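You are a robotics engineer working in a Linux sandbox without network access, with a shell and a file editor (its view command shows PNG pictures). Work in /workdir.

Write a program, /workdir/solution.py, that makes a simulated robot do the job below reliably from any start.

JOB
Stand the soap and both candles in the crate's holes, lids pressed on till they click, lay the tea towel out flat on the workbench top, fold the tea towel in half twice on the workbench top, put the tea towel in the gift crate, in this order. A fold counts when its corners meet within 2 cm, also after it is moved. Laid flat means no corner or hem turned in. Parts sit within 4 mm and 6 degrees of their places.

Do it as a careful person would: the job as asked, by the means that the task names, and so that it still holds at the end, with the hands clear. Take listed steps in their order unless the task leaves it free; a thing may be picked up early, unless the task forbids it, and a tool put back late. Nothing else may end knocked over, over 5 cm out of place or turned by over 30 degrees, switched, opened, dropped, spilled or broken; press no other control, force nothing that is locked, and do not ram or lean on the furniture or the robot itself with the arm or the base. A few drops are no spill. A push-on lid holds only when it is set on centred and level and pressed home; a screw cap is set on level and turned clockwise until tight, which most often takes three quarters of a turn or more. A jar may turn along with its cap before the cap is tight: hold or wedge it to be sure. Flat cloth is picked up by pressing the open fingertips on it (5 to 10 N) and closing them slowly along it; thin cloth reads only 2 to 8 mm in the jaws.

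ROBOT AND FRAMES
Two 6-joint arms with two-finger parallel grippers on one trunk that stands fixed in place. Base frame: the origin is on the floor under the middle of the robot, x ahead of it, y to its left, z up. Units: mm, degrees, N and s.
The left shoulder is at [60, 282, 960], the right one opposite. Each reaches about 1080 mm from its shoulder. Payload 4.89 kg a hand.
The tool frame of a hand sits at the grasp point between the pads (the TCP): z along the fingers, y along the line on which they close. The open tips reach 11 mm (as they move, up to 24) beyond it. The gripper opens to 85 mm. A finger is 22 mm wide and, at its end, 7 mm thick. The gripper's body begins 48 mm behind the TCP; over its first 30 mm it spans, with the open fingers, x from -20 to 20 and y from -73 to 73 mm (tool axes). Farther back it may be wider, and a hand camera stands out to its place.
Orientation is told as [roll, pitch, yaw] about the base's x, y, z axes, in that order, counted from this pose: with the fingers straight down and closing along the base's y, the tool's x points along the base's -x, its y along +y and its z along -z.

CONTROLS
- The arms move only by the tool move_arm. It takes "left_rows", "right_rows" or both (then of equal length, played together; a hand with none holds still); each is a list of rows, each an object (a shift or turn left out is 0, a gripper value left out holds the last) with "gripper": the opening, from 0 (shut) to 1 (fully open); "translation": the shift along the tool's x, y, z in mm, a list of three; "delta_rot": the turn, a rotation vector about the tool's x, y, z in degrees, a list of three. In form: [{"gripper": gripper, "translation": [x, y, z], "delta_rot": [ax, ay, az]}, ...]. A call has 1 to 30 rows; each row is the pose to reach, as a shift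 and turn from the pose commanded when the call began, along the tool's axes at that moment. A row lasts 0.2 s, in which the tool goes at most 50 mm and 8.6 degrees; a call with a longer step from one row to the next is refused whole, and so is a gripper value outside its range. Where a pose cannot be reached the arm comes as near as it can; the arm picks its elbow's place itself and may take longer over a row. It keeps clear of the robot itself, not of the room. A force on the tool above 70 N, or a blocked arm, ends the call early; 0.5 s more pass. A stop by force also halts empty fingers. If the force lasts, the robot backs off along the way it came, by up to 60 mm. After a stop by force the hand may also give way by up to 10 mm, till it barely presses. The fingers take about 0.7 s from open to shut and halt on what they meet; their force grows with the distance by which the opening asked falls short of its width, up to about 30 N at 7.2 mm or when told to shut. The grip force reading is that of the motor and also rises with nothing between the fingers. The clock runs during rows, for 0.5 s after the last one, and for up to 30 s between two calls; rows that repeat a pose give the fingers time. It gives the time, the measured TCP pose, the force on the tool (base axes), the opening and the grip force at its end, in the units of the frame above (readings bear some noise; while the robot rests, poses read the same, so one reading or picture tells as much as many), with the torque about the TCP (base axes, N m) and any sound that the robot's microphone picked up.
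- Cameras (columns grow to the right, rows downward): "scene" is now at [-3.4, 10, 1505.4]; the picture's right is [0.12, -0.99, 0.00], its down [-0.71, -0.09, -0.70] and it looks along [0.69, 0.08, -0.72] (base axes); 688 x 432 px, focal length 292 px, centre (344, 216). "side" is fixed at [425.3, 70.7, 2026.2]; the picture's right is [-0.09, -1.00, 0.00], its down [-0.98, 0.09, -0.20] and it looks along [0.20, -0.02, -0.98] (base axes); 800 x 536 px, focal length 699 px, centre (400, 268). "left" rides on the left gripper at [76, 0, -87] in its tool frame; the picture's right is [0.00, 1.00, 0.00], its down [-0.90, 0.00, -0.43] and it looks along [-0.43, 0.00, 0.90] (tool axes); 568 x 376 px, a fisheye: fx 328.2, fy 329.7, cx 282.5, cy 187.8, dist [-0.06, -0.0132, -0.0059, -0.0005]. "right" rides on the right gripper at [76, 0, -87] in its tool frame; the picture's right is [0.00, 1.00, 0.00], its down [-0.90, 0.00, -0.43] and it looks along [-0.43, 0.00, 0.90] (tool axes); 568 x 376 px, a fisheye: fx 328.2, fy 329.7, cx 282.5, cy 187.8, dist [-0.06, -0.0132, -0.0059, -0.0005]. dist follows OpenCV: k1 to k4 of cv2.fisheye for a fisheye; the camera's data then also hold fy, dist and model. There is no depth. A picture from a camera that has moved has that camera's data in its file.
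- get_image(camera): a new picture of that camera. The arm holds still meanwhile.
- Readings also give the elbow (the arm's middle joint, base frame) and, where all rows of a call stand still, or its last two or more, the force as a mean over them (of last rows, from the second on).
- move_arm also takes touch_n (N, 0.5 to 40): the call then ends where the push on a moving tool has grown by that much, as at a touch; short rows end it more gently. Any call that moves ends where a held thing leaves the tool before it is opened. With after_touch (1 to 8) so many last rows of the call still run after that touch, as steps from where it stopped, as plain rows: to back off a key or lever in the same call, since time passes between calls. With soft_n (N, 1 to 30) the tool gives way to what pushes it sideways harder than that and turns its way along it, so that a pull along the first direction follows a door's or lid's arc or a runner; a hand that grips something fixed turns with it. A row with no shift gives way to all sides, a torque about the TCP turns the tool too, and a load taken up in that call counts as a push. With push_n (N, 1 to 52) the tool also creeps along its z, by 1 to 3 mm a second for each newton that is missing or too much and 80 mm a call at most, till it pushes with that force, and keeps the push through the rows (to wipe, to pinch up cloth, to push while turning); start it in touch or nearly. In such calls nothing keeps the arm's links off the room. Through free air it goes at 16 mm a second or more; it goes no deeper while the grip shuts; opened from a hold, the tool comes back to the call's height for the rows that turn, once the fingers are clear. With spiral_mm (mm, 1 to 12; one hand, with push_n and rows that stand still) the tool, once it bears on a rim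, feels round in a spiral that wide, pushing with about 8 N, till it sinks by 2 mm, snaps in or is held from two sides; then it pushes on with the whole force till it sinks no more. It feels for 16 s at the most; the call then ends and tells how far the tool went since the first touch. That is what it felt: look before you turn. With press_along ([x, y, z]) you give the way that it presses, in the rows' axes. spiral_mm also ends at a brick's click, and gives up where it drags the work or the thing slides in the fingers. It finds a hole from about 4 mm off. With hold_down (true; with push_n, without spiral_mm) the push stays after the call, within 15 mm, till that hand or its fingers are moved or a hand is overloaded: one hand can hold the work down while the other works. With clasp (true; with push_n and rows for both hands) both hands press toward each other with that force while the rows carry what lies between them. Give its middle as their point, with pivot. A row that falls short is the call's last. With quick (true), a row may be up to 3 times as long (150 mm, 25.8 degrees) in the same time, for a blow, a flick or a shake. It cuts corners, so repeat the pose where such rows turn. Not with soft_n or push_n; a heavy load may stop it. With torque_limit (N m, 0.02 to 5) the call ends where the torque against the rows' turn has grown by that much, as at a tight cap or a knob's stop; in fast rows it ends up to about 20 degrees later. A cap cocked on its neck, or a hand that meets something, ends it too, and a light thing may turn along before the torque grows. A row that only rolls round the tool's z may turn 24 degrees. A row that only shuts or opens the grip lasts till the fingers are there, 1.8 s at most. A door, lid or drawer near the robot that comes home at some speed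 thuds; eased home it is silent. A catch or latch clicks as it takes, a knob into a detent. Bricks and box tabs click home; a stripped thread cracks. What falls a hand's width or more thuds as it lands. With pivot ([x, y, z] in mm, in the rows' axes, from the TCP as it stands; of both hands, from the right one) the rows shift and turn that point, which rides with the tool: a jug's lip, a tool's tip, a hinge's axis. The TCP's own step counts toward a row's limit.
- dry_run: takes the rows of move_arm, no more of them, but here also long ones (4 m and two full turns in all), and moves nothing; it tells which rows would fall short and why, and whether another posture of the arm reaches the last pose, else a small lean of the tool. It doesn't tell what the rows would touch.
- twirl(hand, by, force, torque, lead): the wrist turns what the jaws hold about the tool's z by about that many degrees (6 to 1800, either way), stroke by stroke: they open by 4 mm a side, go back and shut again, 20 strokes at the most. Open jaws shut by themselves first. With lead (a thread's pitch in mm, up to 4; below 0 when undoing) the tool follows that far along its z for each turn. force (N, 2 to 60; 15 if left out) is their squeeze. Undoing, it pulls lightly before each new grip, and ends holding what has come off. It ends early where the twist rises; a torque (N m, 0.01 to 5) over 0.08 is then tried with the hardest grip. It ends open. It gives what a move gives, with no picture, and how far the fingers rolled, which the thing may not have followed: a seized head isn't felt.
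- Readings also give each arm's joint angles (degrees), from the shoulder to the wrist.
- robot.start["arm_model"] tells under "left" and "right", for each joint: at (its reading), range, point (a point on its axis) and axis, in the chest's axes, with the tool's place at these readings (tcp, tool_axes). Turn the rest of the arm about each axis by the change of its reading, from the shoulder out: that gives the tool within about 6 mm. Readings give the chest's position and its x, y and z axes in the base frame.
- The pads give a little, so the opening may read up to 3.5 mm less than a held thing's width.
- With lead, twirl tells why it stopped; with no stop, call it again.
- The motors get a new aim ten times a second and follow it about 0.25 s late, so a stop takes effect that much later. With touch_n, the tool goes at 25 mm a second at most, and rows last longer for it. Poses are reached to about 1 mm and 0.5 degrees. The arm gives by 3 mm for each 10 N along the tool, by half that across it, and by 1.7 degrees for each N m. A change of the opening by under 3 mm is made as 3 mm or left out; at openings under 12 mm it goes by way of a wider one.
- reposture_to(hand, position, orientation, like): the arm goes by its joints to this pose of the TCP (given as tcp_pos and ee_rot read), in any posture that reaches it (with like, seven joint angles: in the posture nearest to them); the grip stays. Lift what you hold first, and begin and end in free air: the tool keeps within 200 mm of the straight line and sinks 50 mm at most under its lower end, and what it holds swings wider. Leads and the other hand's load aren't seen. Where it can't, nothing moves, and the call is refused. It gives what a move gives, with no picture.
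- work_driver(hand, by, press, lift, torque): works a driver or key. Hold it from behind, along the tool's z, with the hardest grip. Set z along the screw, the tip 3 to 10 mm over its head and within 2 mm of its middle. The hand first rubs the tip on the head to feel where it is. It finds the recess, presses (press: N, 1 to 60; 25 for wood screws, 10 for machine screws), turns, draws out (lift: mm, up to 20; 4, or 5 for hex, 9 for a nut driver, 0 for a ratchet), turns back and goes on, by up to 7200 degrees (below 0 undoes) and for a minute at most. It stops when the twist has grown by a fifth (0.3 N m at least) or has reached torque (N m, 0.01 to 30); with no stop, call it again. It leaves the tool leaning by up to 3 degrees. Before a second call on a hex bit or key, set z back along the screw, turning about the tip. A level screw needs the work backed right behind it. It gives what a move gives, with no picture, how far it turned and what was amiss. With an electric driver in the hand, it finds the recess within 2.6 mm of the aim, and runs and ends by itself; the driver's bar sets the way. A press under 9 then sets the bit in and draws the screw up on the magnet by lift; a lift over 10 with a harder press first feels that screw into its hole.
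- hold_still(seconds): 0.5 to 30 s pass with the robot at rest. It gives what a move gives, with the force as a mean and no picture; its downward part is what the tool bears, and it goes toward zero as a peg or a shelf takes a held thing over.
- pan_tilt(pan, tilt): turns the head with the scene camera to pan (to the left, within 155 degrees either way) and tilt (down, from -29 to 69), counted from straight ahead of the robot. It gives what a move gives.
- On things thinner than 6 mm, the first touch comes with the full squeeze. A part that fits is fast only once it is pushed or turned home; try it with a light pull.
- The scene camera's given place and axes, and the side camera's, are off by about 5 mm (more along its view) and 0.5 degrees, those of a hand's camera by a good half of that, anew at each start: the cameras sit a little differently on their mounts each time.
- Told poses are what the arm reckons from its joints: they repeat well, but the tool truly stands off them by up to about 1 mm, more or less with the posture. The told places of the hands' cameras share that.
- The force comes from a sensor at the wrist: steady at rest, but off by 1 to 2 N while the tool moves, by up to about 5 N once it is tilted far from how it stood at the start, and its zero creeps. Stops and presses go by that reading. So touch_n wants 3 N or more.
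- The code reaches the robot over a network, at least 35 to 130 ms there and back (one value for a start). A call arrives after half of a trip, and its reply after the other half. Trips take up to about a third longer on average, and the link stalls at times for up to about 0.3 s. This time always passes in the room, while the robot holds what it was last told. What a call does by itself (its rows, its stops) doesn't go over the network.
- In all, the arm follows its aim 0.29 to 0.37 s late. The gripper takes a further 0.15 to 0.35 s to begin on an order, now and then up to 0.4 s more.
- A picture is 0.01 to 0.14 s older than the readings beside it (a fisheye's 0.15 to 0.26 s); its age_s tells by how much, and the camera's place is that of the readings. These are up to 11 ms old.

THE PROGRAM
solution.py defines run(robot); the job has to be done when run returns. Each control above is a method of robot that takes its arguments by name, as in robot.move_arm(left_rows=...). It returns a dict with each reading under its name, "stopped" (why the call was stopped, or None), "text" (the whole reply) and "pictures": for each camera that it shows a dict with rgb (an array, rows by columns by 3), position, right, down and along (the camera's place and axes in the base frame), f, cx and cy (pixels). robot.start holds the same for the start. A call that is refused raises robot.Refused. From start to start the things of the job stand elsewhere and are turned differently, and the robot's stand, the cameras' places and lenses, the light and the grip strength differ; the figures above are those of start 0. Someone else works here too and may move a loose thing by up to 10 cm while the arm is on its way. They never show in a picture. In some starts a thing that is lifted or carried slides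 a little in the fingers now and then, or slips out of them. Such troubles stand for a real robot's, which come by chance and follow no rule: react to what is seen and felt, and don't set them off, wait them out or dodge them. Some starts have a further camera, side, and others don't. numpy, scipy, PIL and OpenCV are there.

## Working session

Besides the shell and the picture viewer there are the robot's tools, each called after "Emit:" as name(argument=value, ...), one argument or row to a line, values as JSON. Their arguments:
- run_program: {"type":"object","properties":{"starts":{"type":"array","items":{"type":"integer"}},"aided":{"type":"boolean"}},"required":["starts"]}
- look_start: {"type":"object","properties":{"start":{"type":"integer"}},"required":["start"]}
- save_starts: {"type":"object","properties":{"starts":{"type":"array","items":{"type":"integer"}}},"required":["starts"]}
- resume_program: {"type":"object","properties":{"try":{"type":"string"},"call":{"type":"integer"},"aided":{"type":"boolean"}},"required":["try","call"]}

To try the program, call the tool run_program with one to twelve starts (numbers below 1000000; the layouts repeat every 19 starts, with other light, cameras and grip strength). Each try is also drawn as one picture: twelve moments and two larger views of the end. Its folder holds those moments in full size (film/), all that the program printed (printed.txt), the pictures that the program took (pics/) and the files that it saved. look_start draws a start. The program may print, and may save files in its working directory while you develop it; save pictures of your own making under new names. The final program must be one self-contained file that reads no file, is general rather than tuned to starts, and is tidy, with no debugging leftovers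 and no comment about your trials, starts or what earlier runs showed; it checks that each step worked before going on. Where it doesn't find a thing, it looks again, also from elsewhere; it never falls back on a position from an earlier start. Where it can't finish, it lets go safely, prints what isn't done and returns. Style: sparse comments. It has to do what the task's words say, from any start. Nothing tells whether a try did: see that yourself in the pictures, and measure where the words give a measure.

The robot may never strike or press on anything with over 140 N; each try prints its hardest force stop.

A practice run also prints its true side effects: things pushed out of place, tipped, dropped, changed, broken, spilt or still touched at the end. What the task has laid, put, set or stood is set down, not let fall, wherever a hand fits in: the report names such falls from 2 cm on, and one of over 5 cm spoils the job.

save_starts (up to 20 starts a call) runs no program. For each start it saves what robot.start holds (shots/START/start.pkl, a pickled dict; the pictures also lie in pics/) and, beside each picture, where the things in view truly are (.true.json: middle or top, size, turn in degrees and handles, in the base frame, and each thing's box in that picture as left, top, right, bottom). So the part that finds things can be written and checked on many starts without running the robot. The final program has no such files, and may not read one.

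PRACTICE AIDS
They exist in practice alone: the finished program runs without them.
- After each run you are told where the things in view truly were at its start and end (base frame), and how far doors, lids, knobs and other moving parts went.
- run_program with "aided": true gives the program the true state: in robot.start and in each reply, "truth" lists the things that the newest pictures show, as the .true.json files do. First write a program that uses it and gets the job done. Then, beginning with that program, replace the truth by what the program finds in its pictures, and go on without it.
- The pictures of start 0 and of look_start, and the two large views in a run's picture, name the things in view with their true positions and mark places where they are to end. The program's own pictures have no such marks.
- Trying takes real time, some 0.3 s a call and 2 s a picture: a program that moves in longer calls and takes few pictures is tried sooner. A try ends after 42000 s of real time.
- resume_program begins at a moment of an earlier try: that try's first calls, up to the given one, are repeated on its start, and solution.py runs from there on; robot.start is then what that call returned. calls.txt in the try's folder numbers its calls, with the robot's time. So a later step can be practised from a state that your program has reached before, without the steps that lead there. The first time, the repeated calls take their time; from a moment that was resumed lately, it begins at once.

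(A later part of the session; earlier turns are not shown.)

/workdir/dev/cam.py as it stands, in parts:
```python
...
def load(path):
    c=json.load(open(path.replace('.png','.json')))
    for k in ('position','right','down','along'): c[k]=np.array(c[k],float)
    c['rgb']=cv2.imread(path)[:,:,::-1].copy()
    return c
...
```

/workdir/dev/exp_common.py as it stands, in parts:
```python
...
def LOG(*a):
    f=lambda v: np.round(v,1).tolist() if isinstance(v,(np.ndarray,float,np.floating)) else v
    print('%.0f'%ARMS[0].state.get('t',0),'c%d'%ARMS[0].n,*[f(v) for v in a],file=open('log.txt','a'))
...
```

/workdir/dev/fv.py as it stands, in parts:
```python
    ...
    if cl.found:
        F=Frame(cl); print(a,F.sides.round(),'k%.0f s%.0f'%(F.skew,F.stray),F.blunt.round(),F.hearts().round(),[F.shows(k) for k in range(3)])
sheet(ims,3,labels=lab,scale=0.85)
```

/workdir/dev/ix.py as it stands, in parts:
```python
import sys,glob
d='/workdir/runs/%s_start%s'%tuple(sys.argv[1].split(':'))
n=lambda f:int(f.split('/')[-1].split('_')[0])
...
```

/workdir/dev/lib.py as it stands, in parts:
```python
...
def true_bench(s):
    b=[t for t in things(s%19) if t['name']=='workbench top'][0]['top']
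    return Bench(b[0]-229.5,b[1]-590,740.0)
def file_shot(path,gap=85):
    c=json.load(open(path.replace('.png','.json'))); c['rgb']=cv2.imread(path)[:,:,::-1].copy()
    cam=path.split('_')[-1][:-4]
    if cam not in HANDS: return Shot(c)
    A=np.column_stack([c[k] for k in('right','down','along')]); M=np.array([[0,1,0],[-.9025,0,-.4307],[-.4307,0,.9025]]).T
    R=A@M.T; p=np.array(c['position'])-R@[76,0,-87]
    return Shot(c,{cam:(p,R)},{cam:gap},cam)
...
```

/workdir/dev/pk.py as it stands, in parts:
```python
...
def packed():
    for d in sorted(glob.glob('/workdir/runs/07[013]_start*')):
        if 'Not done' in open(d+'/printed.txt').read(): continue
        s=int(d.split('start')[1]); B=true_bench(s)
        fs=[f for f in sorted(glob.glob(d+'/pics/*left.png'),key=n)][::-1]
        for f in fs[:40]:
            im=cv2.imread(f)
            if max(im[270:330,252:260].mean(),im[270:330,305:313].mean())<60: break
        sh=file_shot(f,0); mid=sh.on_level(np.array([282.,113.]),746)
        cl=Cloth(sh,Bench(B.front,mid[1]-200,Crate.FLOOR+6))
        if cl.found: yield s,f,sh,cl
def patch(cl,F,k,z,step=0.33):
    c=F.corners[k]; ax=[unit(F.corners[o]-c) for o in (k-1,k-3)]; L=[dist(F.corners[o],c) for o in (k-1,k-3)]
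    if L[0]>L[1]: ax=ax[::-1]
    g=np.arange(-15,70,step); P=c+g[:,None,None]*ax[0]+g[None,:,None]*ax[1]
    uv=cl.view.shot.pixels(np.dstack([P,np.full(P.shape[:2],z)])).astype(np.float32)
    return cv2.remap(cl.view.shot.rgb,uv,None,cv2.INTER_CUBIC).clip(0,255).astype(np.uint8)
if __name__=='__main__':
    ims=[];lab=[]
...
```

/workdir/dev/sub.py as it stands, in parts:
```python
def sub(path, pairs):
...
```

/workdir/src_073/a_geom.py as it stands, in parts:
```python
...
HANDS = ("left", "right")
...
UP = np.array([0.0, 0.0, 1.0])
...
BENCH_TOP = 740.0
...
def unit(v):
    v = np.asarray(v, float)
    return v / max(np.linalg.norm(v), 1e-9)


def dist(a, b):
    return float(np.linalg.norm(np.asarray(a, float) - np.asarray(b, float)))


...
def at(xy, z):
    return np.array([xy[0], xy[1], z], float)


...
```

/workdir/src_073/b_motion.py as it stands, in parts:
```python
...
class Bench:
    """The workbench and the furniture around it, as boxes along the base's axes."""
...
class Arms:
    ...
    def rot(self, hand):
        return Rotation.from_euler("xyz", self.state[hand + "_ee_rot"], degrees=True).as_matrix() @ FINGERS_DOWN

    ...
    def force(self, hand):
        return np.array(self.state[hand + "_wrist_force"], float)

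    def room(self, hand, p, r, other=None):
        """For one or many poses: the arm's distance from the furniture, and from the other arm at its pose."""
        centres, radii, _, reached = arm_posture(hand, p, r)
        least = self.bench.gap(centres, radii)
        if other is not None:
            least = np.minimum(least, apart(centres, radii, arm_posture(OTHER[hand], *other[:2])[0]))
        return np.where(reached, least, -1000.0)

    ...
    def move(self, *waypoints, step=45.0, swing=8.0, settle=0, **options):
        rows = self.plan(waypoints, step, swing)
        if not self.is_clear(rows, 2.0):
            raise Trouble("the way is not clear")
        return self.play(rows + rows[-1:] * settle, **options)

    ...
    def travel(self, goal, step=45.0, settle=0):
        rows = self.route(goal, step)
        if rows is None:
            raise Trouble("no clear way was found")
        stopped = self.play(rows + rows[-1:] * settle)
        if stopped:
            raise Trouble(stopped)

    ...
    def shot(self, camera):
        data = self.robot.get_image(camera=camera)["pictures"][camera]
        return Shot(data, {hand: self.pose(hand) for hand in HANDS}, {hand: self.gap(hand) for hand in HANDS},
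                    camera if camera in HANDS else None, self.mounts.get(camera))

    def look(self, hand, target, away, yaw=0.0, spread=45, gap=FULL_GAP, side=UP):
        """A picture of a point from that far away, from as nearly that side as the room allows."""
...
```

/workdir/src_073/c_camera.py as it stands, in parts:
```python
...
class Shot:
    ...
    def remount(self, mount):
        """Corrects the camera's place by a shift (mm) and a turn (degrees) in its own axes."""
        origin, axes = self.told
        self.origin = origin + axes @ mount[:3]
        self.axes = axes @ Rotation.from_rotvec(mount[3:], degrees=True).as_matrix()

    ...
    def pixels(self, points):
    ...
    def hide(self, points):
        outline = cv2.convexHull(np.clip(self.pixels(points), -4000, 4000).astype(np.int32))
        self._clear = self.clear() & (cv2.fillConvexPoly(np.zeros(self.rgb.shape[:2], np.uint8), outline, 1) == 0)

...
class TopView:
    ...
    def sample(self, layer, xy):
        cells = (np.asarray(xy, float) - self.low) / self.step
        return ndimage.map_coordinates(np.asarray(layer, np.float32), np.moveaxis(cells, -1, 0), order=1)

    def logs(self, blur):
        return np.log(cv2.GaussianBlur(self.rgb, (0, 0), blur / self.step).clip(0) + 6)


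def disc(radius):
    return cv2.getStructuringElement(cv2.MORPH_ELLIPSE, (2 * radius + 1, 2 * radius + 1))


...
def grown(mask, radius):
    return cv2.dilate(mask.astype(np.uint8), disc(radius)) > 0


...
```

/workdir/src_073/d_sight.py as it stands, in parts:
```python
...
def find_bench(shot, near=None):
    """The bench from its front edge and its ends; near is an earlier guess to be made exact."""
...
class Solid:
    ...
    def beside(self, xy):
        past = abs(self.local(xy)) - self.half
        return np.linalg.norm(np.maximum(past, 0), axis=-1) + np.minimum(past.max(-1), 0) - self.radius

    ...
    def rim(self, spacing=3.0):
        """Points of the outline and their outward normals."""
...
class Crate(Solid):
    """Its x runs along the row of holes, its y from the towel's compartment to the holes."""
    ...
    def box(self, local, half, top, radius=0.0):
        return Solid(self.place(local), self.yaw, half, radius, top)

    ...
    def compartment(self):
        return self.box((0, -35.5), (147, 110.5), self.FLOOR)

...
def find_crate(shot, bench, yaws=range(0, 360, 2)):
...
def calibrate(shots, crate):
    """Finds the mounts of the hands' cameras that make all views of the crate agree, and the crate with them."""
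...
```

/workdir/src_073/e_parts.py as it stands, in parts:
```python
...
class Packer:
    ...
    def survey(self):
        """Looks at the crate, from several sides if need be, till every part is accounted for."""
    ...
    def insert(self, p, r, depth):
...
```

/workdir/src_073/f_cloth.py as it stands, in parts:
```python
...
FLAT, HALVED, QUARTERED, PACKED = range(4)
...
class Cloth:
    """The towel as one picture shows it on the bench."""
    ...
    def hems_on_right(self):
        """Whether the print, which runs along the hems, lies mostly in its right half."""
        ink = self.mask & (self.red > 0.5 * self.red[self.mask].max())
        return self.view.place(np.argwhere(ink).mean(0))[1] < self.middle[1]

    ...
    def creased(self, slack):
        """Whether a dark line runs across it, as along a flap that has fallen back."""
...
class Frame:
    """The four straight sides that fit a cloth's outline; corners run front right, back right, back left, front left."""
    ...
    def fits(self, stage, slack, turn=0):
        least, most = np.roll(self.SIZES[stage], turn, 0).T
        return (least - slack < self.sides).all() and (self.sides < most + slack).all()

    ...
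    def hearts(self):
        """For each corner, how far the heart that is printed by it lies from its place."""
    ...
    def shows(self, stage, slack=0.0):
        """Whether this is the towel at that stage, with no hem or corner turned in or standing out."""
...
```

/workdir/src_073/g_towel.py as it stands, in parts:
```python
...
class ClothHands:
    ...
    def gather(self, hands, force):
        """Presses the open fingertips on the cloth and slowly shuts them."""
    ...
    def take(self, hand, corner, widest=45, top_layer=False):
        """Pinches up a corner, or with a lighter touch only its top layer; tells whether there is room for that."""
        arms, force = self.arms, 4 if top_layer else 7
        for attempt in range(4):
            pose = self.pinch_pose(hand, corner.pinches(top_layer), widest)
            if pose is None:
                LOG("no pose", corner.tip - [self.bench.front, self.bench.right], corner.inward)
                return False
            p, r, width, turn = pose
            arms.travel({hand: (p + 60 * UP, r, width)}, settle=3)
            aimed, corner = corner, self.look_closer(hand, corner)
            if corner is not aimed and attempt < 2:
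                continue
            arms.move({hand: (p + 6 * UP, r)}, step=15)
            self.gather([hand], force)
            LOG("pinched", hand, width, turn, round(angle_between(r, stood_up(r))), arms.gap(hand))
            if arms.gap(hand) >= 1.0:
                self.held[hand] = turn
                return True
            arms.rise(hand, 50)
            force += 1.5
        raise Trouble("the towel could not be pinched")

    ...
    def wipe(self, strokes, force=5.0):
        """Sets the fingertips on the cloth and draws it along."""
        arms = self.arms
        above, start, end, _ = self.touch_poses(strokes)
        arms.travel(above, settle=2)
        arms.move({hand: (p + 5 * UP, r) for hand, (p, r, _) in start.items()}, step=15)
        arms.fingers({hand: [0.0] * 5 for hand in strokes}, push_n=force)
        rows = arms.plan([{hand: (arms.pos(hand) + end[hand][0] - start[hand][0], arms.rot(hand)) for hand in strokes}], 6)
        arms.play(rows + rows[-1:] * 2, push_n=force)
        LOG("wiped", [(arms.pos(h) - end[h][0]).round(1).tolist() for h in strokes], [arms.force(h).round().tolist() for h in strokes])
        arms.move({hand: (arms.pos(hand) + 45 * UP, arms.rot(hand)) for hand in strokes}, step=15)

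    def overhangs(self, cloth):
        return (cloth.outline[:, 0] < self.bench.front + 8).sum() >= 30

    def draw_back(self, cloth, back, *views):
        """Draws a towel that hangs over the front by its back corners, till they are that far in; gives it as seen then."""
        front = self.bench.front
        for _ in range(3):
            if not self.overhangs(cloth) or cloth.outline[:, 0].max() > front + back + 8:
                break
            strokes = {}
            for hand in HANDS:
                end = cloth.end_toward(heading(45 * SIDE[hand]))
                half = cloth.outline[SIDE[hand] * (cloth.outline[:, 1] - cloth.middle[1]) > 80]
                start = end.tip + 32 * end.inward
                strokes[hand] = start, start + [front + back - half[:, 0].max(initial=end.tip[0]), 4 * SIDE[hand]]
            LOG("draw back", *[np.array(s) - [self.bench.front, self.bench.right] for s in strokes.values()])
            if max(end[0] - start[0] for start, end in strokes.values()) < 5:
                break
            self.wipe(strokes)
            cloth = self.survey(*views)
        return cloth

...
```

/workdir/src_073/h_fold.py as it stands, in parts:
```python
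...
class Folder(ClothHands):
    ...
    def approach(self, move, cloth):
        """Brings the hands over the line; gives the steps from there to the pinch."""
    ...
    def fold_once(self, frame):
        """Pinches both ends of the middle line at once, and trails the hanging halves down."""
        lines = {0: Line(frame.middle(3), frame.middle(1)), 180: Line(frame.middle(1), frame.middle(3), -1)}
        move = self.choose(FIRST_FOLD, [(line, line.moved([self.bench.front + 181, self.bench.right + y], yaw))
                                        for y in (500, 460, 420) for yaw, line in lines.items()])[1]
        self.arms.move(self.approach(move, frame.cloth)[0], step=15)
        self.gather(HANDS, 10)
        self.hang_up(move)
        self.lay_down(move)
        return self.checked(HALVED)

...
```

Emit:
run_program(
  starts=[146,140,143,147],
  aided=true,
)

```text
start 146: the program ran to its end; ended at 4 s after 2 calls; force stops 0; side effects: none; picture: runs/074_start146/film.png
truly, at the start (base frame, mm): green potted candle middle [668.0, 474.0, 770.0], turned -90.0 degrees; green potted candle middle [668.0, 290.0, 770.0], turned -90.0 degrees; purple soap bar middle [641.0, 382.0, 770.0], turned -82.0 degrees; wooden candle lid middle [571.0, 452.0, 756.0], turned -90.0 degrees; wooden candle lid middle [571.0, 312.0, 756.0], turned -90.0 degrees; tea towel middle [602.0, -181.0, 763.0], its own corners [[572.0, -201.0, 741.0], [717.0, -156.0, 741.0], [585.0, -120.0, 777.0], [432.0, -201.0, 741.0]], 19% lying open; workbench top top [648.0, 210.0, 740.0], turned -90.0 degrees; gift crate top [621.0, 382.0, 746.0], turned -90.0 degrees; candle pyramid leaflet middle [851.0, 430.0, 991.0], turned -90.0 degrees; ribbon rack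 leaflet middle [851.0, -10.0, 991.0], turned -90.0 degrees; gift crate middle [656.0, 382.0, 756.0], turned -90.0 degrees; yellow baby t-shirt middle [678.0, 700.0, 763.0], its own corners (two of the hem, then the upper outer ends) [[734.0, 651.0, 775.0], [582.0, 650.0, 742.0], [664.0, 796.0, 741.0], [753.0, 668.0, 767.0]], the middle of its top edge [745.0, 655.0, 742.0], 25% lying open
truly, at the end (base frame, mm): green potted candle middle [668.0, 474.0, 770.0], turned -90.0 degrees; green potted candle middle [668.0, 290.0, 770.0], turned -90.0 degrees; purple soap bar middle [641.0, 382.0, 770.0], turned -82.0 degrees; wooden candle lid middle [571.0, 452.0, 756.0], turned -90.0 degrees; wooden candle lid middle [571.0, 312.0, 756.0], turned -90.0 degrees; tea towel middle [602.0, -181.0, 763.0], its own corners [[572.0, -201.0, 741.0], [717.0, -156.0, 741.0], [585.0, -120.0, 777.0], [432.0, -201.0, 741.0]], 19% lying open; workbench top top [648.0, 210.0, 740.0], turned -90.0 degrees; gift crate top [621.0, 382.0, 746.0], turned -90.0 degrees; gift crate middle [656.0, 382.0, 756.0], turned -90.0 degrees; ribbon rack leaflet middle [851.0, -10.0, 991.0], turned -90.0 degrees; paint bottle middle [472.0, -536.0, 739.0], turned -163.0 degrees; candle pyramid leaflet middle [851.0, 430.0, 991.0], turned -90.0 degrees
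tilt [0, 41] push [[0.0, 0.0], [0.1, 2.7], [0.2, 2.4]] [-1.2, 1.6, 1.4]

start 140: the program ran to its end; ended at 4 s after 2 calls; force stops 0; side effects: none; picture: runs/074_start140/film.png
truly, at the start (base frame, mm): green potted candle middle [622.0, 48.0, 770.0], turned 88.0 degrees; green potted candle middle [628.0, 232.0, 770.0], turned 88.0 degrees; purple soap bar middle [652.0, 139.0, 770.0], turned 96.0 degrees; wooden candle lid middle [719.0, 67.0, 756.0], turned 88.0 degrees; wooden candle lid middle [725.0, 207.0, 756.0], turned 88.0 degrees; tea towel middle [622.0, -367.0, 764.0], its own corners [[595.0, -389.0, 741.0], [739.0, -345.0, 741.0], [620.0, -302.0, 776.0], [466.0, -385.0, 741.0]], 18% lying open; workbench top top [648.0, 60.0, 740.0], turned -90.0 degrees; gift crate top [672.0, 138.0, 746.0], turned 88.0 degrees; candle pyramid leaflet middle [851.0, 280.0, 991.0], turned -90.0 degrees; ribbon rack leaflet middle [851.0, -160.0, 991.0], turned -90.0 degrees; gift crate middle [637.0, 140.0, 756.0], turned 88.0 degrees
truly, at the end (base frame, mm): green potted candle middle [622.0, 48.0, 770.0], turned 88.0 degrees; green potted candle middle [628.0, 232.0, 770.0], turned 88.0 degrees; purple soap bar middle [652.0, 139.0, 770.0], turned 96.0 degrees; wooden candle lid middle [719.0, 67.0, 756.0], turned 88.0 degrees; wooden candle lid middle [725.0, 207.0, 756.0], turned 88.0 degrees; tea towel middle [622.0, -367.0, 764.0], its own corners [[595.0, -389.0, 741.0], [739.0, -345.0, 741.0], [620.0, -302.0, 776.0], [466.0, -385.0, 741.0]], 18% lying open; workbench top top [648.0, 60.0, 740.0], turned -90.0 degrees; gift crate top [672.0, 138.0, 746.0], turned 88.0 degrees; gift crate middle [637.0, 140.0,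 756.0], turned 88.0 degrees; ribbon rack leaflet middle [851.0, -160.0, 991.0], turned -90.0 degrees; candle pyramid leaflet middle [851.0, 280.0, 991.0], turned -90.0 degrees
tilt [0, 15] push [[0.0, 0.0], [-0.2, -0.6], [0.3, -0.6]] [-0.7, -0.4, -0.5]

start 143: the program ran to its end; ended at 4 s after 2 calls; force stops 0; side effects: none; picture: runs/074_start143/film.png
truly, at the start (base frame, mm): green potted candle middle [617.0, 412.0, 770.0], turned -90.0 degrees; green potted candle middle [617.0, 228.0, 770.0], turned -90.0 degrees; purple soap bar middle [590.0, 320.0, 770.0], turned -82.0 degrees; wooden candle lid middle [520.0, 390.0, 756.0], turned -90.0 degrees; wooden candle lid middle [520.0, 250.0, 756.0], turned -90.0 degrees; tea towel middle [657.0, -373.0, 764.0], its own corners [[639.0, -407.0, 741.0], [755.0, -323.0, 741.0], [637.0, -308.0, 762.0], [513.0, -433.0, 741.0]], 18% lying open; workbench top top [648.0, 110.0, 740.0], turned -90.0 degrees; gift crate top [570.0, 320.0, 746.0], turned -90.0 degrees; ribbon rack leaflet middle [851.0, -110.0, 991.0], turned -90.0 degrees; gift crate middle [605.0, 320.0, 756.0], turned -90.0 degrees; candle pyramid leaflet middle [851.0, 330.0, 991.0], turned -90.0 degrees; yellow baby t-shirt middle [678.0, 600.0, 763.0], its own corners (two of the hem, then the upper outer ends) [[734.0, 551.0, 775.0], [582.0, 550.0, 742.0], [664.0, 696.0, 741.0], [753.0, 568.0, 767.0]], the middle of its top edge [745.0, 555.0, 742.0], 25% lying open
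truly, at the end (base frame, mm): green potted candle middle [617.0, 412.0, 770.0], turned -90.0 degrees; green potted candle middle [617.0, 228.0, 770.0], turned -90.0 degrees; purple soap bar middle [590.0, 320.0, 770.0], turned -82.0 degrees; wooden candle lid middle [520.0, 390.0, 756.0], turned -90.0 degrees; wooden candle lid middle [520.0, 250.0, 756.0], turned -90.0 degrees; tea towel middle [657.0, -373.0, 764.0], its own corners [[639.0, -407.0, 741.0], [755.0, -323.0, 741.0], [637.0, -308.0, 762.0], [513.0, -433.0, 741.0]], 18% lying open; workbench top top [648.0, 110.0, 740.0], turned -90.0 degrees; gift crate top [570.0, 320.0, 746.0], turned -90.0 degrees; gift crate middle [605.0, 320.0, 756.0], turned -90.0 degrees; ribbon rack leaflet middle [851.0, -110.0, 991.0], turned -90.0 degrees; candle pyramid leaflet middle [851.0, 330.0, 991.0], turned -90.0 degrees
tilt [0, 15] push [[0.0, 0.0], [0.4, -0.7], [0.1, -0.4]] [-0.2, -0.1, -0.4]

start 147: the program ran to its end; ended at 4 s after 2 calls; force stops 0; side effects: none; picture: runs/074_start147/film.png
truly, at the start (base frame, mm): green potted candle middle [626.0, 171.0, 770.0], turned 86.0 degrees; green potted candle middle [638.0, 355.0, 770.0], turned 86.0 degrees; purple soap bar middle [659.0, 261.0, 770.0], turned 94.0 degrees; wooden candle lid middle [724.0, 186.0, 756.0], turned 86.0 degrees; wooden candle lid middle [734.0, 326.0, 756.0], turned 86.0 degrees; tea towel middle [684.0, -299.0, 765.0], its own corners [[678.0, -331.0, 741.0], [769.0, -223.0, 741.0], [653.0, -237.0, 763.0], [548.0, -382.0, 741.0]], 18% lying open; workbench top top [647.0, 160.0, 740.0], turned -90.0 degrees; gift crate top [679.0, 260.0, 746.0], turned 86.0 degrees; candle pyramid leaflet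 middle [851.0, 380.0, 991.0], turned -90.0 degrees; ribbon rack leaflet middle [851.0, -60.0, 991.0], turned -90.0 degrees; yellow baby t-shirt middle [678.0, 650.0, 763.0], its own corners (two of the hem, then the upper outer ends) [[734.0, 602.0, 775.0], [582.0, 600.0, 742.0], [664.0, 746.0, 741.0], [753.0, 619.0, 767.0]], the middle of its top edge [744.0, 605.0, 742.0], 25% lying open; gift crate middle [644.0, 262.0, 756.0], turned 86.0 degrees
truly, at the end (base frame, mm): green potted candle middle [626.0, 171.0, 770.0], turned 86.0 degrees; green potted candle middle [638.0, 355.0, 770.0], turned 86.0 degrees; purple soap bar middle [659.0, 261.0, 770.0], turned 94.0 degrees; wooden candle lid middle [724.0, 186.0, 756.0], turned 86.0 degrees; wooden candle lid middle [734.0, 326.0, 756.0], turned 86.0 degrees; tea towel middle [684.0, -299.0, 765.0], its own corners [[678.0, -331.0, 741.0], [769.0, -223.0, 741.0], [653.0, -237.0, 763.0], [548.0, -382.0, 741.0]], 18% lying open; workbench top top [647.0, 160.0, 740.0], turned -90.0 degrees; gift crate top [679.0, 260.0, 746.0], turned 86.0 degrees; gift crate middle [644.0, 262.0, 756.0], turned 86.0 degrees; ribbon rack leaflet middle [851.0, -60.0, 991.0], turned -90.0 degrees; candle pyramid leaflet middle [851.0, 380.0, 991.0], turned -90.0 degrees
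tilt [0, 31] push [[0.0, 0.0], [0.6, -0.6], [0.6, -0.3]] [-1.1, 0.4, -0.8]
```

```bash
cd /workdir; export PYTHONPATH=dev:$PYTHONPATH; ls runs/073_start140/pics/*.png | sed 's/.*\///' | sort -n | sed -n 1,14p | tr '\n' ' '; sed -n 1,58p src/e_parts.py; sed -n 75,135p src/e_parts.py; grep -l "take the towel out\|TW packed" runs/0[56]*/log.txt | wc -l; for f in runs/0[567]*/log.txt; do awk -v f=$f '/TW packed/{p=1;next} /STATE/{if(q)print f,t; p=0;q=0} p&&/pinched left/{q=1;t=$1}' $f; done
```

```text
000_left.png 000_right.png 000_scene.png 000_side.png 001_scene.png 005_right.png 009_left.png 012_left.png 014_left.png 017_right.png 020_left.png 023_left.png 028_left.png 037_left.png # ---------------------------------------------------------------- the soap, the candles and their lids

def finger_spheres(p, r, gap):
    return np.array([[*(p + r @ [x, side * (gap / 2 + radius), tip_reach(gap) - back]), radius]
                     for side in (-1, 1) for x in (-7, 0, 7) for back, radius in ((4, 4), (14, 6), (30, 9))])


class Grasp:
    """A way to hold a part, from where it stands to its seat."""

    def __init__(self, part, start, end, width):
        self.start, self.end, self.width = start, end, width
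        self.inset = 5.0 if part.kind == "lid" else 9.0
        self.opening = min(FULL_GAP, width + 20)

    def pose(self, xy, top, r):
        return at(xy, top - self.inset) - (tip_reach(self.width) - self.inset) * r[:, 2], r


class Packer:
    """Finds the crate, and stands the parts in it."""

    HAND = "left"

    def __init__(self, arms):
        self.arms = arms
        self.crate, self.parts, self.shots, self.turning_spot = None, [], [], None
        self.filled = {"soap": [False], "candle": [False, False], "lid": [False, False]}
        self.clicked = [False, False]

    def park(self, hand):
        bench = self.arms.bench
        y = min(bench.right + 900, 600) if hand == "left" else min(bench.right + 190, -260)
        self.arms.travel({hand: ([bench.front - 70, y, bench.top + 320], tool())})

    def find_room(self):
        arms = self.arms
        for pan, tilt in ((None, None), (8, 48), (-10, 55), (25, 55), (8, 38)):
            if pan is not None:
                arms.call("pan_tilt", pan=pan, tilt=tilt)
            shot = arms.shot("scene")
            arms.bench = find_bench(shot)
            self.crate = arms.bench and find_crate(shot, arms.bench)
            if self.crate:
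                break
        else:
            raise Trouble("the workbench and the crate were not found")
        self.calibrate()
        bench = arms.bench
        for ahead, aside in ((90, 130), (60, 190), (130, 100)):
            shot = arms.look("right", [bench.front + ahead, bench.right + aside, bench.top], 330)
            exact = shot and find_bench(shot, bench)
            if exact:
                arms.bench = exact
                break
        self.turning_spot = np.array([bench.front + 180, self.crate.xy[1]])
        self.park("right")

    def see_crate(self, shot):
        crate = copy.copy(self.crate)
        if crate.snap(shot) < 150:
            crate = find_crate(shot, self.arms.bench, self.crate.yaw + np.arange(-40, 41, 2))
            if crate is None or crate.snap(shot) < 110:
                return False
        self.crate = crate
        return True

    def seated(self, kind, k):
        """The part as it stands in its place."""
        seat = self.crate.slot() if kind == "soap" else self.crate.holes()[k]
        return Part(kind, seat.xy, seat.yaw, Part.SEATS[kind])

    def packed(self):
        return [self.seated(kind, k) for kind, seats in self.filled.items() for k, full in enumerate(seats) if full]

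    def check_seats(self, shot):
        """Notes which seats are filled; gives those that the picture tells of."""
        told = set()
        for kind, k in (("soap", 0), ("lid", 0), ("lid", 1), ("candle", 0), ("candle", 1)):
            covered = kind == "candle" and self.filled[kind][k] and (self.seated("lid", k).showing(shot) or 0) > 0.3
            share = 1.0 if covered or kind == "candle" and self.filled["lid"][k] else self.seated(kind, k).showing(shot)
            if share is not None:
                self.filled[kind][k] = share > (0.4 if self.filled[kind][k] else 0.93)
                told.add((kind, k))
        self.clicked = [clicked and on for clicked, on in zip(self.clicked, self.filled["lid"])]
        return told

    def without_packed(self, shot, *kinds):
        for part in self.packed():
            if part.kind in kinds:
                shot.hide(part.hull(Crate.INSERT))
        return shot

    def survey(self):
        """Looks at the crate, from several sides if need be, till every part is accounted for."""
        arms, self.parts, self.shots, told = self.arms, [], [], set()
        for yaw, away in ((0, 320), (-80, 330), (80, 330), (0, 420), (-130, 400), (130, 400)):
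            shot = arms.look(self.HAND, at(self.crate.xy, Crate.INSERT), away, yaw)
            if shot is None or not self.see_crate(shot):
                continue
            told |= self.check_seats(shot)
            self.shots.append(self.without_packed(shot, *self.filled))
            self.parts += [new for new in find_parts(shot, arms.bench, self.crate)
                           if all(old.kind != new.kind or dist(old.xy, new.xy) > 15 for old in self.parts)]
            arms.bench.loose = self.crate.walls() + self.packed() + self.parts
            missing = [seats.count(False) - sum(part.kind == kind for part in self.parts)
                       for kind, seats in self.filled.items()]
            LOG("survey", missing, len(told))
            if not any(missing) and (self.parts or len(told) == 5):
                return
            if min(missing) < 0:
                self.parts = []

    def next_move(self, doubtful):
        for kind, seats in self.filled.items():
            moves = [(part, k) for part in self.parts if part.kind == kind for k, full in enumerate(seats)
                     if not full and (kind != "lid" or self.filled["candle"][k])]
            if moves and kind not in doubtful:
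                return min(moves, key=lambda move: dist(move[0].xy, self.seated(kind, move[1]).xy))
64
runs/052_start19/log.txt 1907
runs/055_start29/log.txt 707
runs/064_start40/log.txt 702
runs/064_start40/log.txt 1298
runs/064_start50/log.txt 705
runs/064_start50/log.txt 1190
runs/069_start87/log.txt 1040
runs/069_start90/log.txt 643
```

```bash
cd /workdir; export PYTHONPATH=dev:$PYTHONPATH; cat > dev/cal.py <<'E'
from lib import *
n=lambda f:int(f.split('/')[-1].split('_')[0])
def state(r,s):
    p='/tmp/cal_%s_%s.pkl'%(r,s)
    if os.path.exists(p): return pickle.load(open(p,'rb'))
    d='/workdir/runs/%s_start%s'%(r,s); fs=[f for f in sorted(glob.glob(d+'/pics/*.png'),key=n) if n(f)>1]
    B=true_bench(int(s)); shots=[file_shot(f) for f in fs[:4]]
    mounts,cr=calibrate(shots,find_crate(shots[-1],B))
    sh=file_shot(fs[4]); sh.remount(mounts['right']); B=find_bench(sh,B)
    st=dict(bench=(float(B.front),float(B.right)),crate=np.round([*cr.xy,cr.yaw],1).tolist(),mounts={h:m.round(2).tolist() for h,m in mounts.items()})
    pickle.dump(st,open(p,'wb')); return st
def cloth_of(r,s,f):
    st=state(r,s); sh=file_shot(f,0); sh.remount(np.array(st['mounts'][sh.hand])); B=Bench(*st['bench'],740.)
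    cr=Crate(st['crate'][:2],st['crate'][2]); cr=Crate(cr.xy+[0,max(0,B.right+640-cr.rim()[0][:,1].min())],cr.yaw)
    sh.hide([at(xy, z) for xy in cr.box((0, 0), (160, 160), 0).rim(40)[0] for z in (BENCH_TOP, Crate.RIM + 25)])
    return Cloth(sh,B),B
if __name__=='__main__':
    r,s=sys.argv[1].split(':'); d='/workdir/runs/%s_start%s'%(r,s); fs=[f for f in sorted(glob.glob(d+'/pics/*.png'),key=n) if n(f)>1]
    B0=true_bench(int(s)); out=['%s bench err %s'%(s,(np.array(state(r,s)['bench'])-[B0.front,B0.right]).round(1))]; on=0
    for a,f in zip(fs,fs[1:]):
        if 'left' in a and 'right' in f and n(f)==n(a)+1: on=4; continue
        if on and 'right' in f and json.load(open(f.replace('.png','.json')))['position'][2]>1080:
            on-=1; cl,B=cloth_of(r,s,f)
            if not cl.found: continue
            F=Frame(cl)
            if F.sides[1]>270 or F.stray>20: on=0; continue
            k=1 if F.sides[0]>200 else 2
            out.append(' '.join(map(str,('  ',n(f),k,F.sides.round().astype(int),'k%.0f s%.0f'%(F.skew,F.stray),F.blunt.round(1),'h%.0f'%F.hearts()[1],'x%.0f'%(cl.outline[:,0].min()-B.front),'OK' if F.shows(k) else 'no','CREASED' if k==2 and cl.creased(0) else ''))))
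    print('\n'.join(out))
E
for s in 140 141 142 143 145 147 148 149; do python3 dev/cal.py 073:$s > /tmp/cal$s.txt & done; wait; cat /tmp/cal1??.txt | grep -v " x-"
```

```text
140 bench err [-0.5 -2. ]
   1446 1 [336 241 332 239] k4 s10 [ 4.8  3.9  1.1 14.2] h1 x15 OK 
   1454 1 [285 241 281 239] k5 s2 [2.5 3.4 0.8 2.2] h8 x16 no 
   1474 2 [155 240 172 246] k12 s14 [ 4.1  1.8 11.   2.5] h9 x147 no CREASED
   1477 2 [167 238 165 244] k1 s8 [3.9 6.8 8.5 2.7] h9 x148 OK CREASED
141 bench err [-0.5  1. ]
   372 1 [336 240 331 242] k7 s5 [4.1 7.9 3.7 1. ] h4 x15 OK 
   381 1 [297 241 290 241] k7 s6 [2.1 9.3 2.9 2.1] h16 x6 no 
   400 2 [170 251 164 243] k2 s9 [ 6.6 13.2  0.6  0.6] h15 x142 no 
   403 2 [169 252 164 243] k0 s9 [ 6.6 13.7  1.7  1.4] h15 x141 no 
   414 2 [170 252 164 243] k1 s10 [ 7.4 14.1  1.4  0.6] h15 x142 no 
   689 1 [330 241 329 240] k3 s4 [4.5 1.8 0.5 4.9] h4 x15 OK 
   697 1 [290 241 290 238] k1 s2 [2.8 1.9 0.4 2.6] h15 x6 no 
   715 2 [172 238 164 245] k6 s3 [3.1 3.8 0.5 4.1] h7 x140 OK 
   727 2 [164 241 171 239] k6 s3 [0.2 3.  1.2 4.7] h4 x41 OK 
   735 2 [117 245 122 237] k5 s3 [2.9 4.3 2.2 2.2] h20 x6 no 
142 bench err [-0.5  1. ]
   242 1 [341 239 334 241] k0 s7 [5.6 9.2 4.4 3. ] h9 x10 no 
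   245 1 [341 239 334 241] k1 s7 [5.3 9.1 4.5 3.7] h10 x10 no 
   257 1 [341 239 334 241] k0 s7 [5.1 9.3 4.5 3.1] h10 x10 no 
   368 1 [337 239 332 241] k1 s4 [6.2 5.8 4.3 0.8] h8 x15 OK 
   377 1 [295 240 294 239] k0 s4 [2.3 6.2 5.1 4. ] h21 x6 no 
   396 2 [177 240 166 243] k1 s4 [3.7 1.8 1.9 3.3] h10 x135 OK 
   407 2 [165 241 172 241] k4 s2 [1.2 1.  1.3 2.6] h9 x42 OK 
   416 2 [123 244 126 238] k4 s2 [8.5 2.9 1.1 1.5] h18 x6 no 
143 bench err [ 1.  -0.5]
   385 1 [335 240 330 241] k4 s6 [4.3 6.5 3.  1.2] h4 x13 OK 
   393 1 [294 241 291 240] k3 s4 [2.  6.1 2.  2.4] h15 x6 no 
   414 2 [171 237 164 244] k3 s5 [5.1 4.3 0.7 2.1] h8 x144 OK 
   426 2 [167 242 170 239] k1 s3 [1.2 2.1 3.9 4. ] h8 x44 OK 
   434 2 [118 246 122 236] k0 s4 [3.2 1.5 5.2 3. ] h20 x6 no 
145 bench err [1. 1.]
   403 1 [332 237 333 242] k6 s9 [ 4.1  0.8 12.8  2.9] h2 x11 OK 
   412 1 [295 239 293 239] k1 s9 [ 6.2  1.2 13.   2.1] h20 x6 no 
   433 2 [174 241 168 243] k2 s5 [6.6 3.6 0.5 4.1] h8 x142 OK 
   444 2 [169 239 170 242] k2 s4 [2.  3.1 5.1 3.2] h6 x43 OK 
   453 2 [123 242 125 240] k2 s4 [2.2 4.6 6.3 2.5] h25 x6 no 
147 bench err [-0.5  1. ]
   463 1 [328 237 329 239] k6 s3 [3.7 4.4 1.5 1.2] h5 x13 OK 
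   472 1 [290 238 288 237] k3 s2 [4.7 3.8 1.2 2.7] h18 x6 no 
   491 2 [170 239 163 241] k3 s4 [3.9 5.6 0.2 3. ] h9 x136 OK 
   502 2 [164 239 167 239] k3 s3 [0.5 1.2 3.6 3.1] h8 x40 OK 
   510 2 [115 240 117 238] k3 s2 [2.9 3.  3.6 2.1] h16 x6 no 
   929 1 [333 240 326 240] k3 s8 [ 4.1  9.5 10.7  0.7] h6 x11 no 
   932 1 [333 241 325 240] k3 s8 [ 3.8  9.7 11.2  0.7] h6 x11 no 
   944 1 [332 241 326 240] k2 s8 [ 3.7  9.6 10.8  0.6] h7 x11 no 
   1133 1 [330 238 328 241] k3 s7 [4.6 7.8 9.8 0.4] h7 x10 OK 
   1141 1 [291 240 288 240] k3 s8 [ 2.2  8.4 10.7  2.5] h12 x6 no 
   1160 2 [181 242 155 243] k3 s9 [7.5 8.1 1.  1.7] h14 x135 no CREASED
   1163 2 [181 243 155 241] k1 s9 [7.6 9.5 0.7 1.9] h16 x134 no CREASED
   1174 2 [181 242 155 241] k0 s8 [7.  9.5 1.  1.5] h16 x134 no CREASED
   1289 1 [328 237 324 235] k1 s10 [ 3.2  4.7  1.5 14.4] h28 x6 no 
   1297 1 [333 238 325 236] k3 s10 [ 6.8  4.9  0.5 13.7] h28 x14 no 
   1300 1 [333 238 326 236] k3 s10 [ 7.2  5.1  1.  14.2] h28 x14 no 
   1311 1 [332 238 326 237] k3 s11 [ 7.   4.6  0.9 14.7] h28 x14 no 
148 bench err [-2.  1.]
   405 1 [331 240 330 240] k2 s4 [2.5 6.2 2.3 0.6] h6 x14 OK 
   413 1 [291 240 290 239] k1 s4 [2.  6.1 1.  3.3] h13 x6 no 
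   432 2 [172 241 163 239] k2 s7 [3.9 9.6 1.3 1.3] h12 x142 no CREASED
   444 2 [164 236 173 243] k3 s8 [ 2.6  0.7  2.3 10.7] h12 x41 no 
   447 2 [165 236 173 243] k3 s8 [ 2.5  1.1  2.2 10.7] h12 x41 no 
   458 2 [164 237 172 243] k5 s8 [ 3.9  1.4  2.6 10.7] h12 x42 no 
   643 1 [330 236 329 241] k0 s10 [4.2 3.7 7.9 1. ] h4 x13 OK 
   651 1 [288 235 289 239] k0 s10 [2.1 3.2 8.  2.3] h14 x6 no 
   670 2 [166 234 165 241] k4 s5 [3.  4.9 0.2 3. ] h7 x139 OK CREASED
   681 2 [166 239 168 238] k1 s4 [3.5 2.3 0.5 5.5] h9 x46 OK 
   689 2 [116 244 119 233] k4 s2 [2.9 3.  1.9 2.6] h14 x6 no 
149 bench err [-2.  1.]
   387 1 [334 239 329 239] k1 s5 [7.5 3.  2.2 2.3] h6 x12 OK 
   395 1 [291 238 290 239] k1 s3 [1.8 3.3 1.4 2.9] h19 x6 no 
   414 2 [170 237 163 240] k3 s3 [3.7 0.3 0.6 4. ] h8 x137 OK 
   426 2 [164 238 167 239] k4 s3 [0.6 1.5 2.  1.1] h6 x39 OK 
   434 2 [116 241 119 237] k2 s2 [2.1 2.9 3.5 1.9] h16 x6 no 
```

```bash
cd /workdir; export PYTHONPATH=dev:$PYTHONPATH; cat > /tmp/t.py <<'E'
from pk import *
for s,f,sh,cl in packed():
    if s>139:
        F=Frame(cl); print(s,F.sides.round(),F.shows(PACKED),F.fits(PACKED,0),cl.hems_on_right(),F.hearts().round(),F.blunt.round())
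E
python3 /tmp/t.py; grep -n "def shows" -A9 src/f_cloth.py | cut -c1-170; grep -n "def is_packed" -A3 runs/073_start142/solution.py;  grep -n "def fits" -A4 runs/073_start142/solution.py; cat runs/073_start142/printed.txt
```

```text
141 [164. 242. 174. 236.] True True False [ 3.  7. inf inf] [1. 3. 1. 4.]
142 [162. 241. 169. 236.] True True False [ 3.  7. inf inf] [3. 1. 6. 3.]
143 [163. 237. 169. 231.] True True False [ 4.  9. inf inf] [1. 2. 2. 4.]
144 [165. 241. 163. 238.] True True False [ 7. 11. inf inf] [0. 3. 2. 3.]
145 [159. 239. 173. 236.] True True False [ 4.  5. inf inf] [2. 3. 6. 5.]
148 [162. 238. 166. 230.] True True False [ 4. 13. inf inf] [1. 3. 2. 6.]
149 [160. 237. 167. 236.] True True False [ 4.  6. inf inf] [0. 1. 4. 1.]
150 [163. 243. 169. 235.] True True False [ 6. 11. inf inf] [0. 3. 4. 4.]
151 [159. 242. 172. 241.] True True False [ 5.  7. inf inf] [1. 1. 5. 5.]
285:    def shows(self, stage, slack=0.0):
286-        """Whether this is the towel at that stage, with no hem or corner turned in or standing out."""
287-        LOG("frame", self.corners[0] - [self.cloth.view.low[0] + 30, self.cloth.view.low[1] + 20], self.sides, "skew", self.skew, "stray", self.stray, "blunt", self.b
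288-        turn = 0 if self.cloth.hems_on_right() else 2
289-        neat = (self.stray < 7.5 and not self.ears(strict=False) if stage == FLAT
290-                else self.stray < 11 + slack and self.hearts()[1] < self.HEART_OFF[stage] + slack)
291-        return (neat and self.fits(stage, slack, turn) and self.skew < 19 + 2.5 * slack
292-                and (np.roll(self.blunt, turn) - slack < self.BLUNT[stage]).all())
293-
294-
2384:    def is_packed(self, cloth):
2385-        return Frame(cloth).shows(PACKED, self.slack) and self.packer.crate.compartment().beside(cloth.outline).max() < 8
2386-
2387-    def take_out(self, cloth):
1597:    def fits(self, stage, slack, turn=0):
1598-        least, most = np.roll(self.SIZES[stage], turn, 0).T
1599-        return (least - slack < self.sides).all() and (self.sides < most + slack).all()
1600-
1601-    def chamfer(self, k):
```

```bash
cd /workdir/dev; export PYTHONPATH=.:$PYTHONPATH; cat > ed.py <<'E'
from sub import sub
sub('../src/b_motion.py',[('''    def room(self, hand, p, r, other=None):''','''    def push(self, hand):
        """The force read along the fingers; in free air, the sensor's error at that tilt."""
        return float(-self.force(hand) @ self.rot(hand)[:, 2])

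    def room(self, hand, p, r, other=None):''')])
sub('../src/g_towel.py',[('''            arms.move({hand: (p + 6 * UP, r)}, step=15)
            self.gather([hand], force)
''','''            tare = arms.push(hand)
            arms.move({hand: (p + 6 * UP, r)}, step=15)
            self.gather([hand], max(force + tare, 2.0))
'''),('''        arms.travel(above, settle=2)
        arms.move({hand: (p + 5 * UP, r) for''','''        arms.travel(above, settle=3)
        LOG("tare", *map(arms.push, strokes))
        force += max(0.0, *map(arms.push, strokes))
        arms.move({hand: (p + 5 * UP, r) for'''),
('''        for _ in range(3):
            if not self.overhangs(cloth) or''','''        for force in (5, 6, 8, 10):
            if not self.overhangs(cloth) or'''),
('''            self.wipe(strokes)
            cloth = self.survey(*views)''','''            self.wipe(strokes, force)
            cloth = self.survey(*views)''')])
sub('../src/f_cloth.py',[('''    def shows(self, stage, slack=0.0):''','''    def patch(self, along_hem, along_edge):
        """A grid of points by the front left corner, where all four corners of the packed towel lie."""
        hem, edge = (unit(self.corners[k] - self.corners[3]) for k in (2, 0))
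        return self.corners[3] + np.arange(*along_hem)[:, None, None] * hem + np.arange(*along_edge)[:, None] * edge

    def shadow(self):
        """How dark it is between the layers there."""
        cloth = self.cloth
        dark = cv2.morphologyEx(cloth.view.logs(1.3)[..., 0], cv2.MORPH_BLACKHAT, disc(6))
        dark[grown(cloth.red > 0.1, 3) | grown(~cloth.mask, 3)] = 0
        return np.sort(cloth.view.sample(dark, self.patch((8, 50), (2, 16))), None)[-12:].mean()

    def level(self, other):
        """How high the top layer lies there, by the parallax to another picture."""
        view = self.cloth.view
        points = np.insert(self.patch((-6, 22, 0.5), (-6, 42, 0.5)), 2, view.z, 2)
        rise = (view.shot.origin - points) / (view.shot.origin[2] - view.z)

        def blue(shot, height):
            uv = shot.pixels(points + height * rise).astype(np.float32)
            return np.log(cv2.remap(shot.rgb, uv, None, cv2.INTER_LINEAR)[..., 2].ravel() + 6.0)

        return view.z + max(range(-9, 25), key=lambda height: np.corrcoef(blue(view.shot, 0), blue(other, height))[0, 1])

    def shows(self, stage, slack=0.0):''')])
sub('../src/h_fold.py',[('''        return Frame(cloth).shows(PACKED, self.slack) and self.packer.crate.compartment().beside(cloth.outline).max() < 8
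''','''        """Whether it lies folded within the compartment; a corner that is tucked in props up the layers over it."""
        frame = Frame(cloth)
        LOG("shadow", 1000 * frame.shadow())
        if (not frame.shows(PACKED, self.slack) or frame.shadow() > 0.05 + 0.02 * self.slack
                or self.packer.crate.compartment().beside(cloth.outline).max() > 8):
            return False
        other = self.arms.look("left", at(frame.corners[3], Crate.FLOOR), 360, gap=0.0)
        LOG("level", other and (frame.level(other), (other.origin - cloth.view.shot.origin).round().tolist()))
        return (other is None or dist(other.origin[:2], cloth.view.shot.origin[:2]) < 45
                or frame.level(other) < Crate.FLOOR + 14.5 + self.slack)
'''),('''        self.arms.move(self.approach(move, frame.cloth)[0], step=15)
        self.gather(HANDS, 10)
''','''        down = self.approach(move, frame.cloth)[0]
        tare = sum(map(self.arms.push, HANDS)) / 2
        self.arms.move(down, step=15)
        self.gather(HANDS, 10 + tare)
''')])
E
python3 ed.py; cd ..; export PYTHONPATH=dev:$PYTHONPATH; python3 - <<'E'
from pk import *
for s,f,sh,cl in packed():
    fs=sorted(glob.glob(os.path.dirname(f)+'/*left.png'),key=n); s0=file_shot(fs[fs.index(f)-(1 if s>139 else 2)],85); F=Frame(cl)
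    print(s,'%.3f'%F.shadow(),F.level(s0)-740,round(dist(s0.origin[:2],sh.origin[:2])),end=' | ')
print(Crate.FLOOR, pickle.load(open('/tmp/cal_073_140.pkl','rb')))
E
grep -n "def make_room" -A22 src/e_parts.py; grep -n "def look_at_crate" -A12 src/e_parts.py
```

```text
100 0.004 21.0 18 | 110 0.009 10.0 64 | 113 0.015 14.0 19 | 96 0.005 4.0 20 | 98 0.013 14.0 19 | 114 0.017 17.0 63 | 120 0.007 8.0 65 | 122 0.022 10.0 65 | 124 0.003 16.0 18 | 126 0.009 12.0 65 | 127 0.013 4.0 19 | 128 0.009 14.0 64 | 130 0.115 21.0 18 | 131 0.026 16.0 64 | 135 0.020 14.0 62 | 141 0.021 16.0 63 | 142 0.030 13.0 64 | 143 0.178 18.0 19 | 144 0.014 23.0 64 | 145 0.010 16.0 10 | 148 0.005 21.0 18 | 149 0.075 23.0 20 | 150 0.007 12.0 64 | 151 0.012 18.0 38 | 746.0 {'bench': (418.0, -532.0), 'crate': [637.5, 139.3, 88.0], 'mounts': {'left': [-0.76, 1.76, 0.2, 0.34, -0.07, -0.08], 'right': [-0.63, 3.8, 2.47, -0.32, 0.08, 0.03]}}
428:    def make_room(self, width):
429-        """Slides the crate aside till that much of the bench is free to the right of it, and sets it square."""
430-        bench, crate = self.arms.bench, self.crate
431-        yaw = -90.0 if abs(wrap(crate.yaw + 90)) < 105 else 90.0
432-        if abs(wrap(crate.yaw - yaw)) < 10 and crate.rim()[0][:, 1].min() > bench.right + width - 15:
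433-            return
434-        limit = self.left_limit() - 18
435-        y = min(limit - 153, max(crate.xy[1], bench.right + width + 153))
436-        self.turning_spot = np.array([bench.front + 180, min(y, limit - 218)])
437-        LOG("room", limit - bench.right, y - crate.xy[1], wrap(yaw - crate.yaw))
438-        self.slide_crate(Crate((min(crate.xy[0], bench.front + 200), y), yaw), 14)
439-
440-    def slide_crate(self, goal, within):
441-        arms, hand = self.arms, self.HAND
442-        for _ in range(4):
443-            self.look_at_crate()
444-            crate, turn = self.crate, wrap(goal.yaw - self.crate.yaw)
445-            LOG("slide", goal.xy - crate.xy, turn)
446-            if dist(crate.xy, goal.xy) + 2.5 * abs(turn) < within:
447-                return
448-            pivot = self.turning_spot if abs(turn) > 20 else min(crate.xy, goal.xy, key=lambda xy: xy[1])
449-            turns = np.linspace(0, turn, 2 + int(abs(turn) / 12))
450-            stages = [crate, *(Crate(pivot, crate.yaw + by) for by in turns), Crate(goal.xy, crate.yaw + turn)]
408:    def look_at_crate(self):
409-        for yaw, away in ((0, 330), (-60, 400), (60, 400)):
410-            shot = self.arms.look(self.HAND, at(self.crate.xy, Crate.INSERT), away, yaw)
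411-            if shot is not None and self.see_crate(shot):
412-                self.arms.bench.loose = self.crate.walls() + self.packed()
413-                return shot
414-        raise Trouble("the crate was not seen")
415-
416-    def left_limit(self):
417-        """How far to the left of the crate the bench is bare."""
418-        bench, start = self.arms.bench, self.crate.rim()[0][:, 1].max() + 10
419-        shot = self.arms.look(self.HAND, [bench.front + 180, min(start + 60, bench.left - 230), bench.top], 360, 0, gap=0)
420-        if shot is None or start > bench.left - 60:
```

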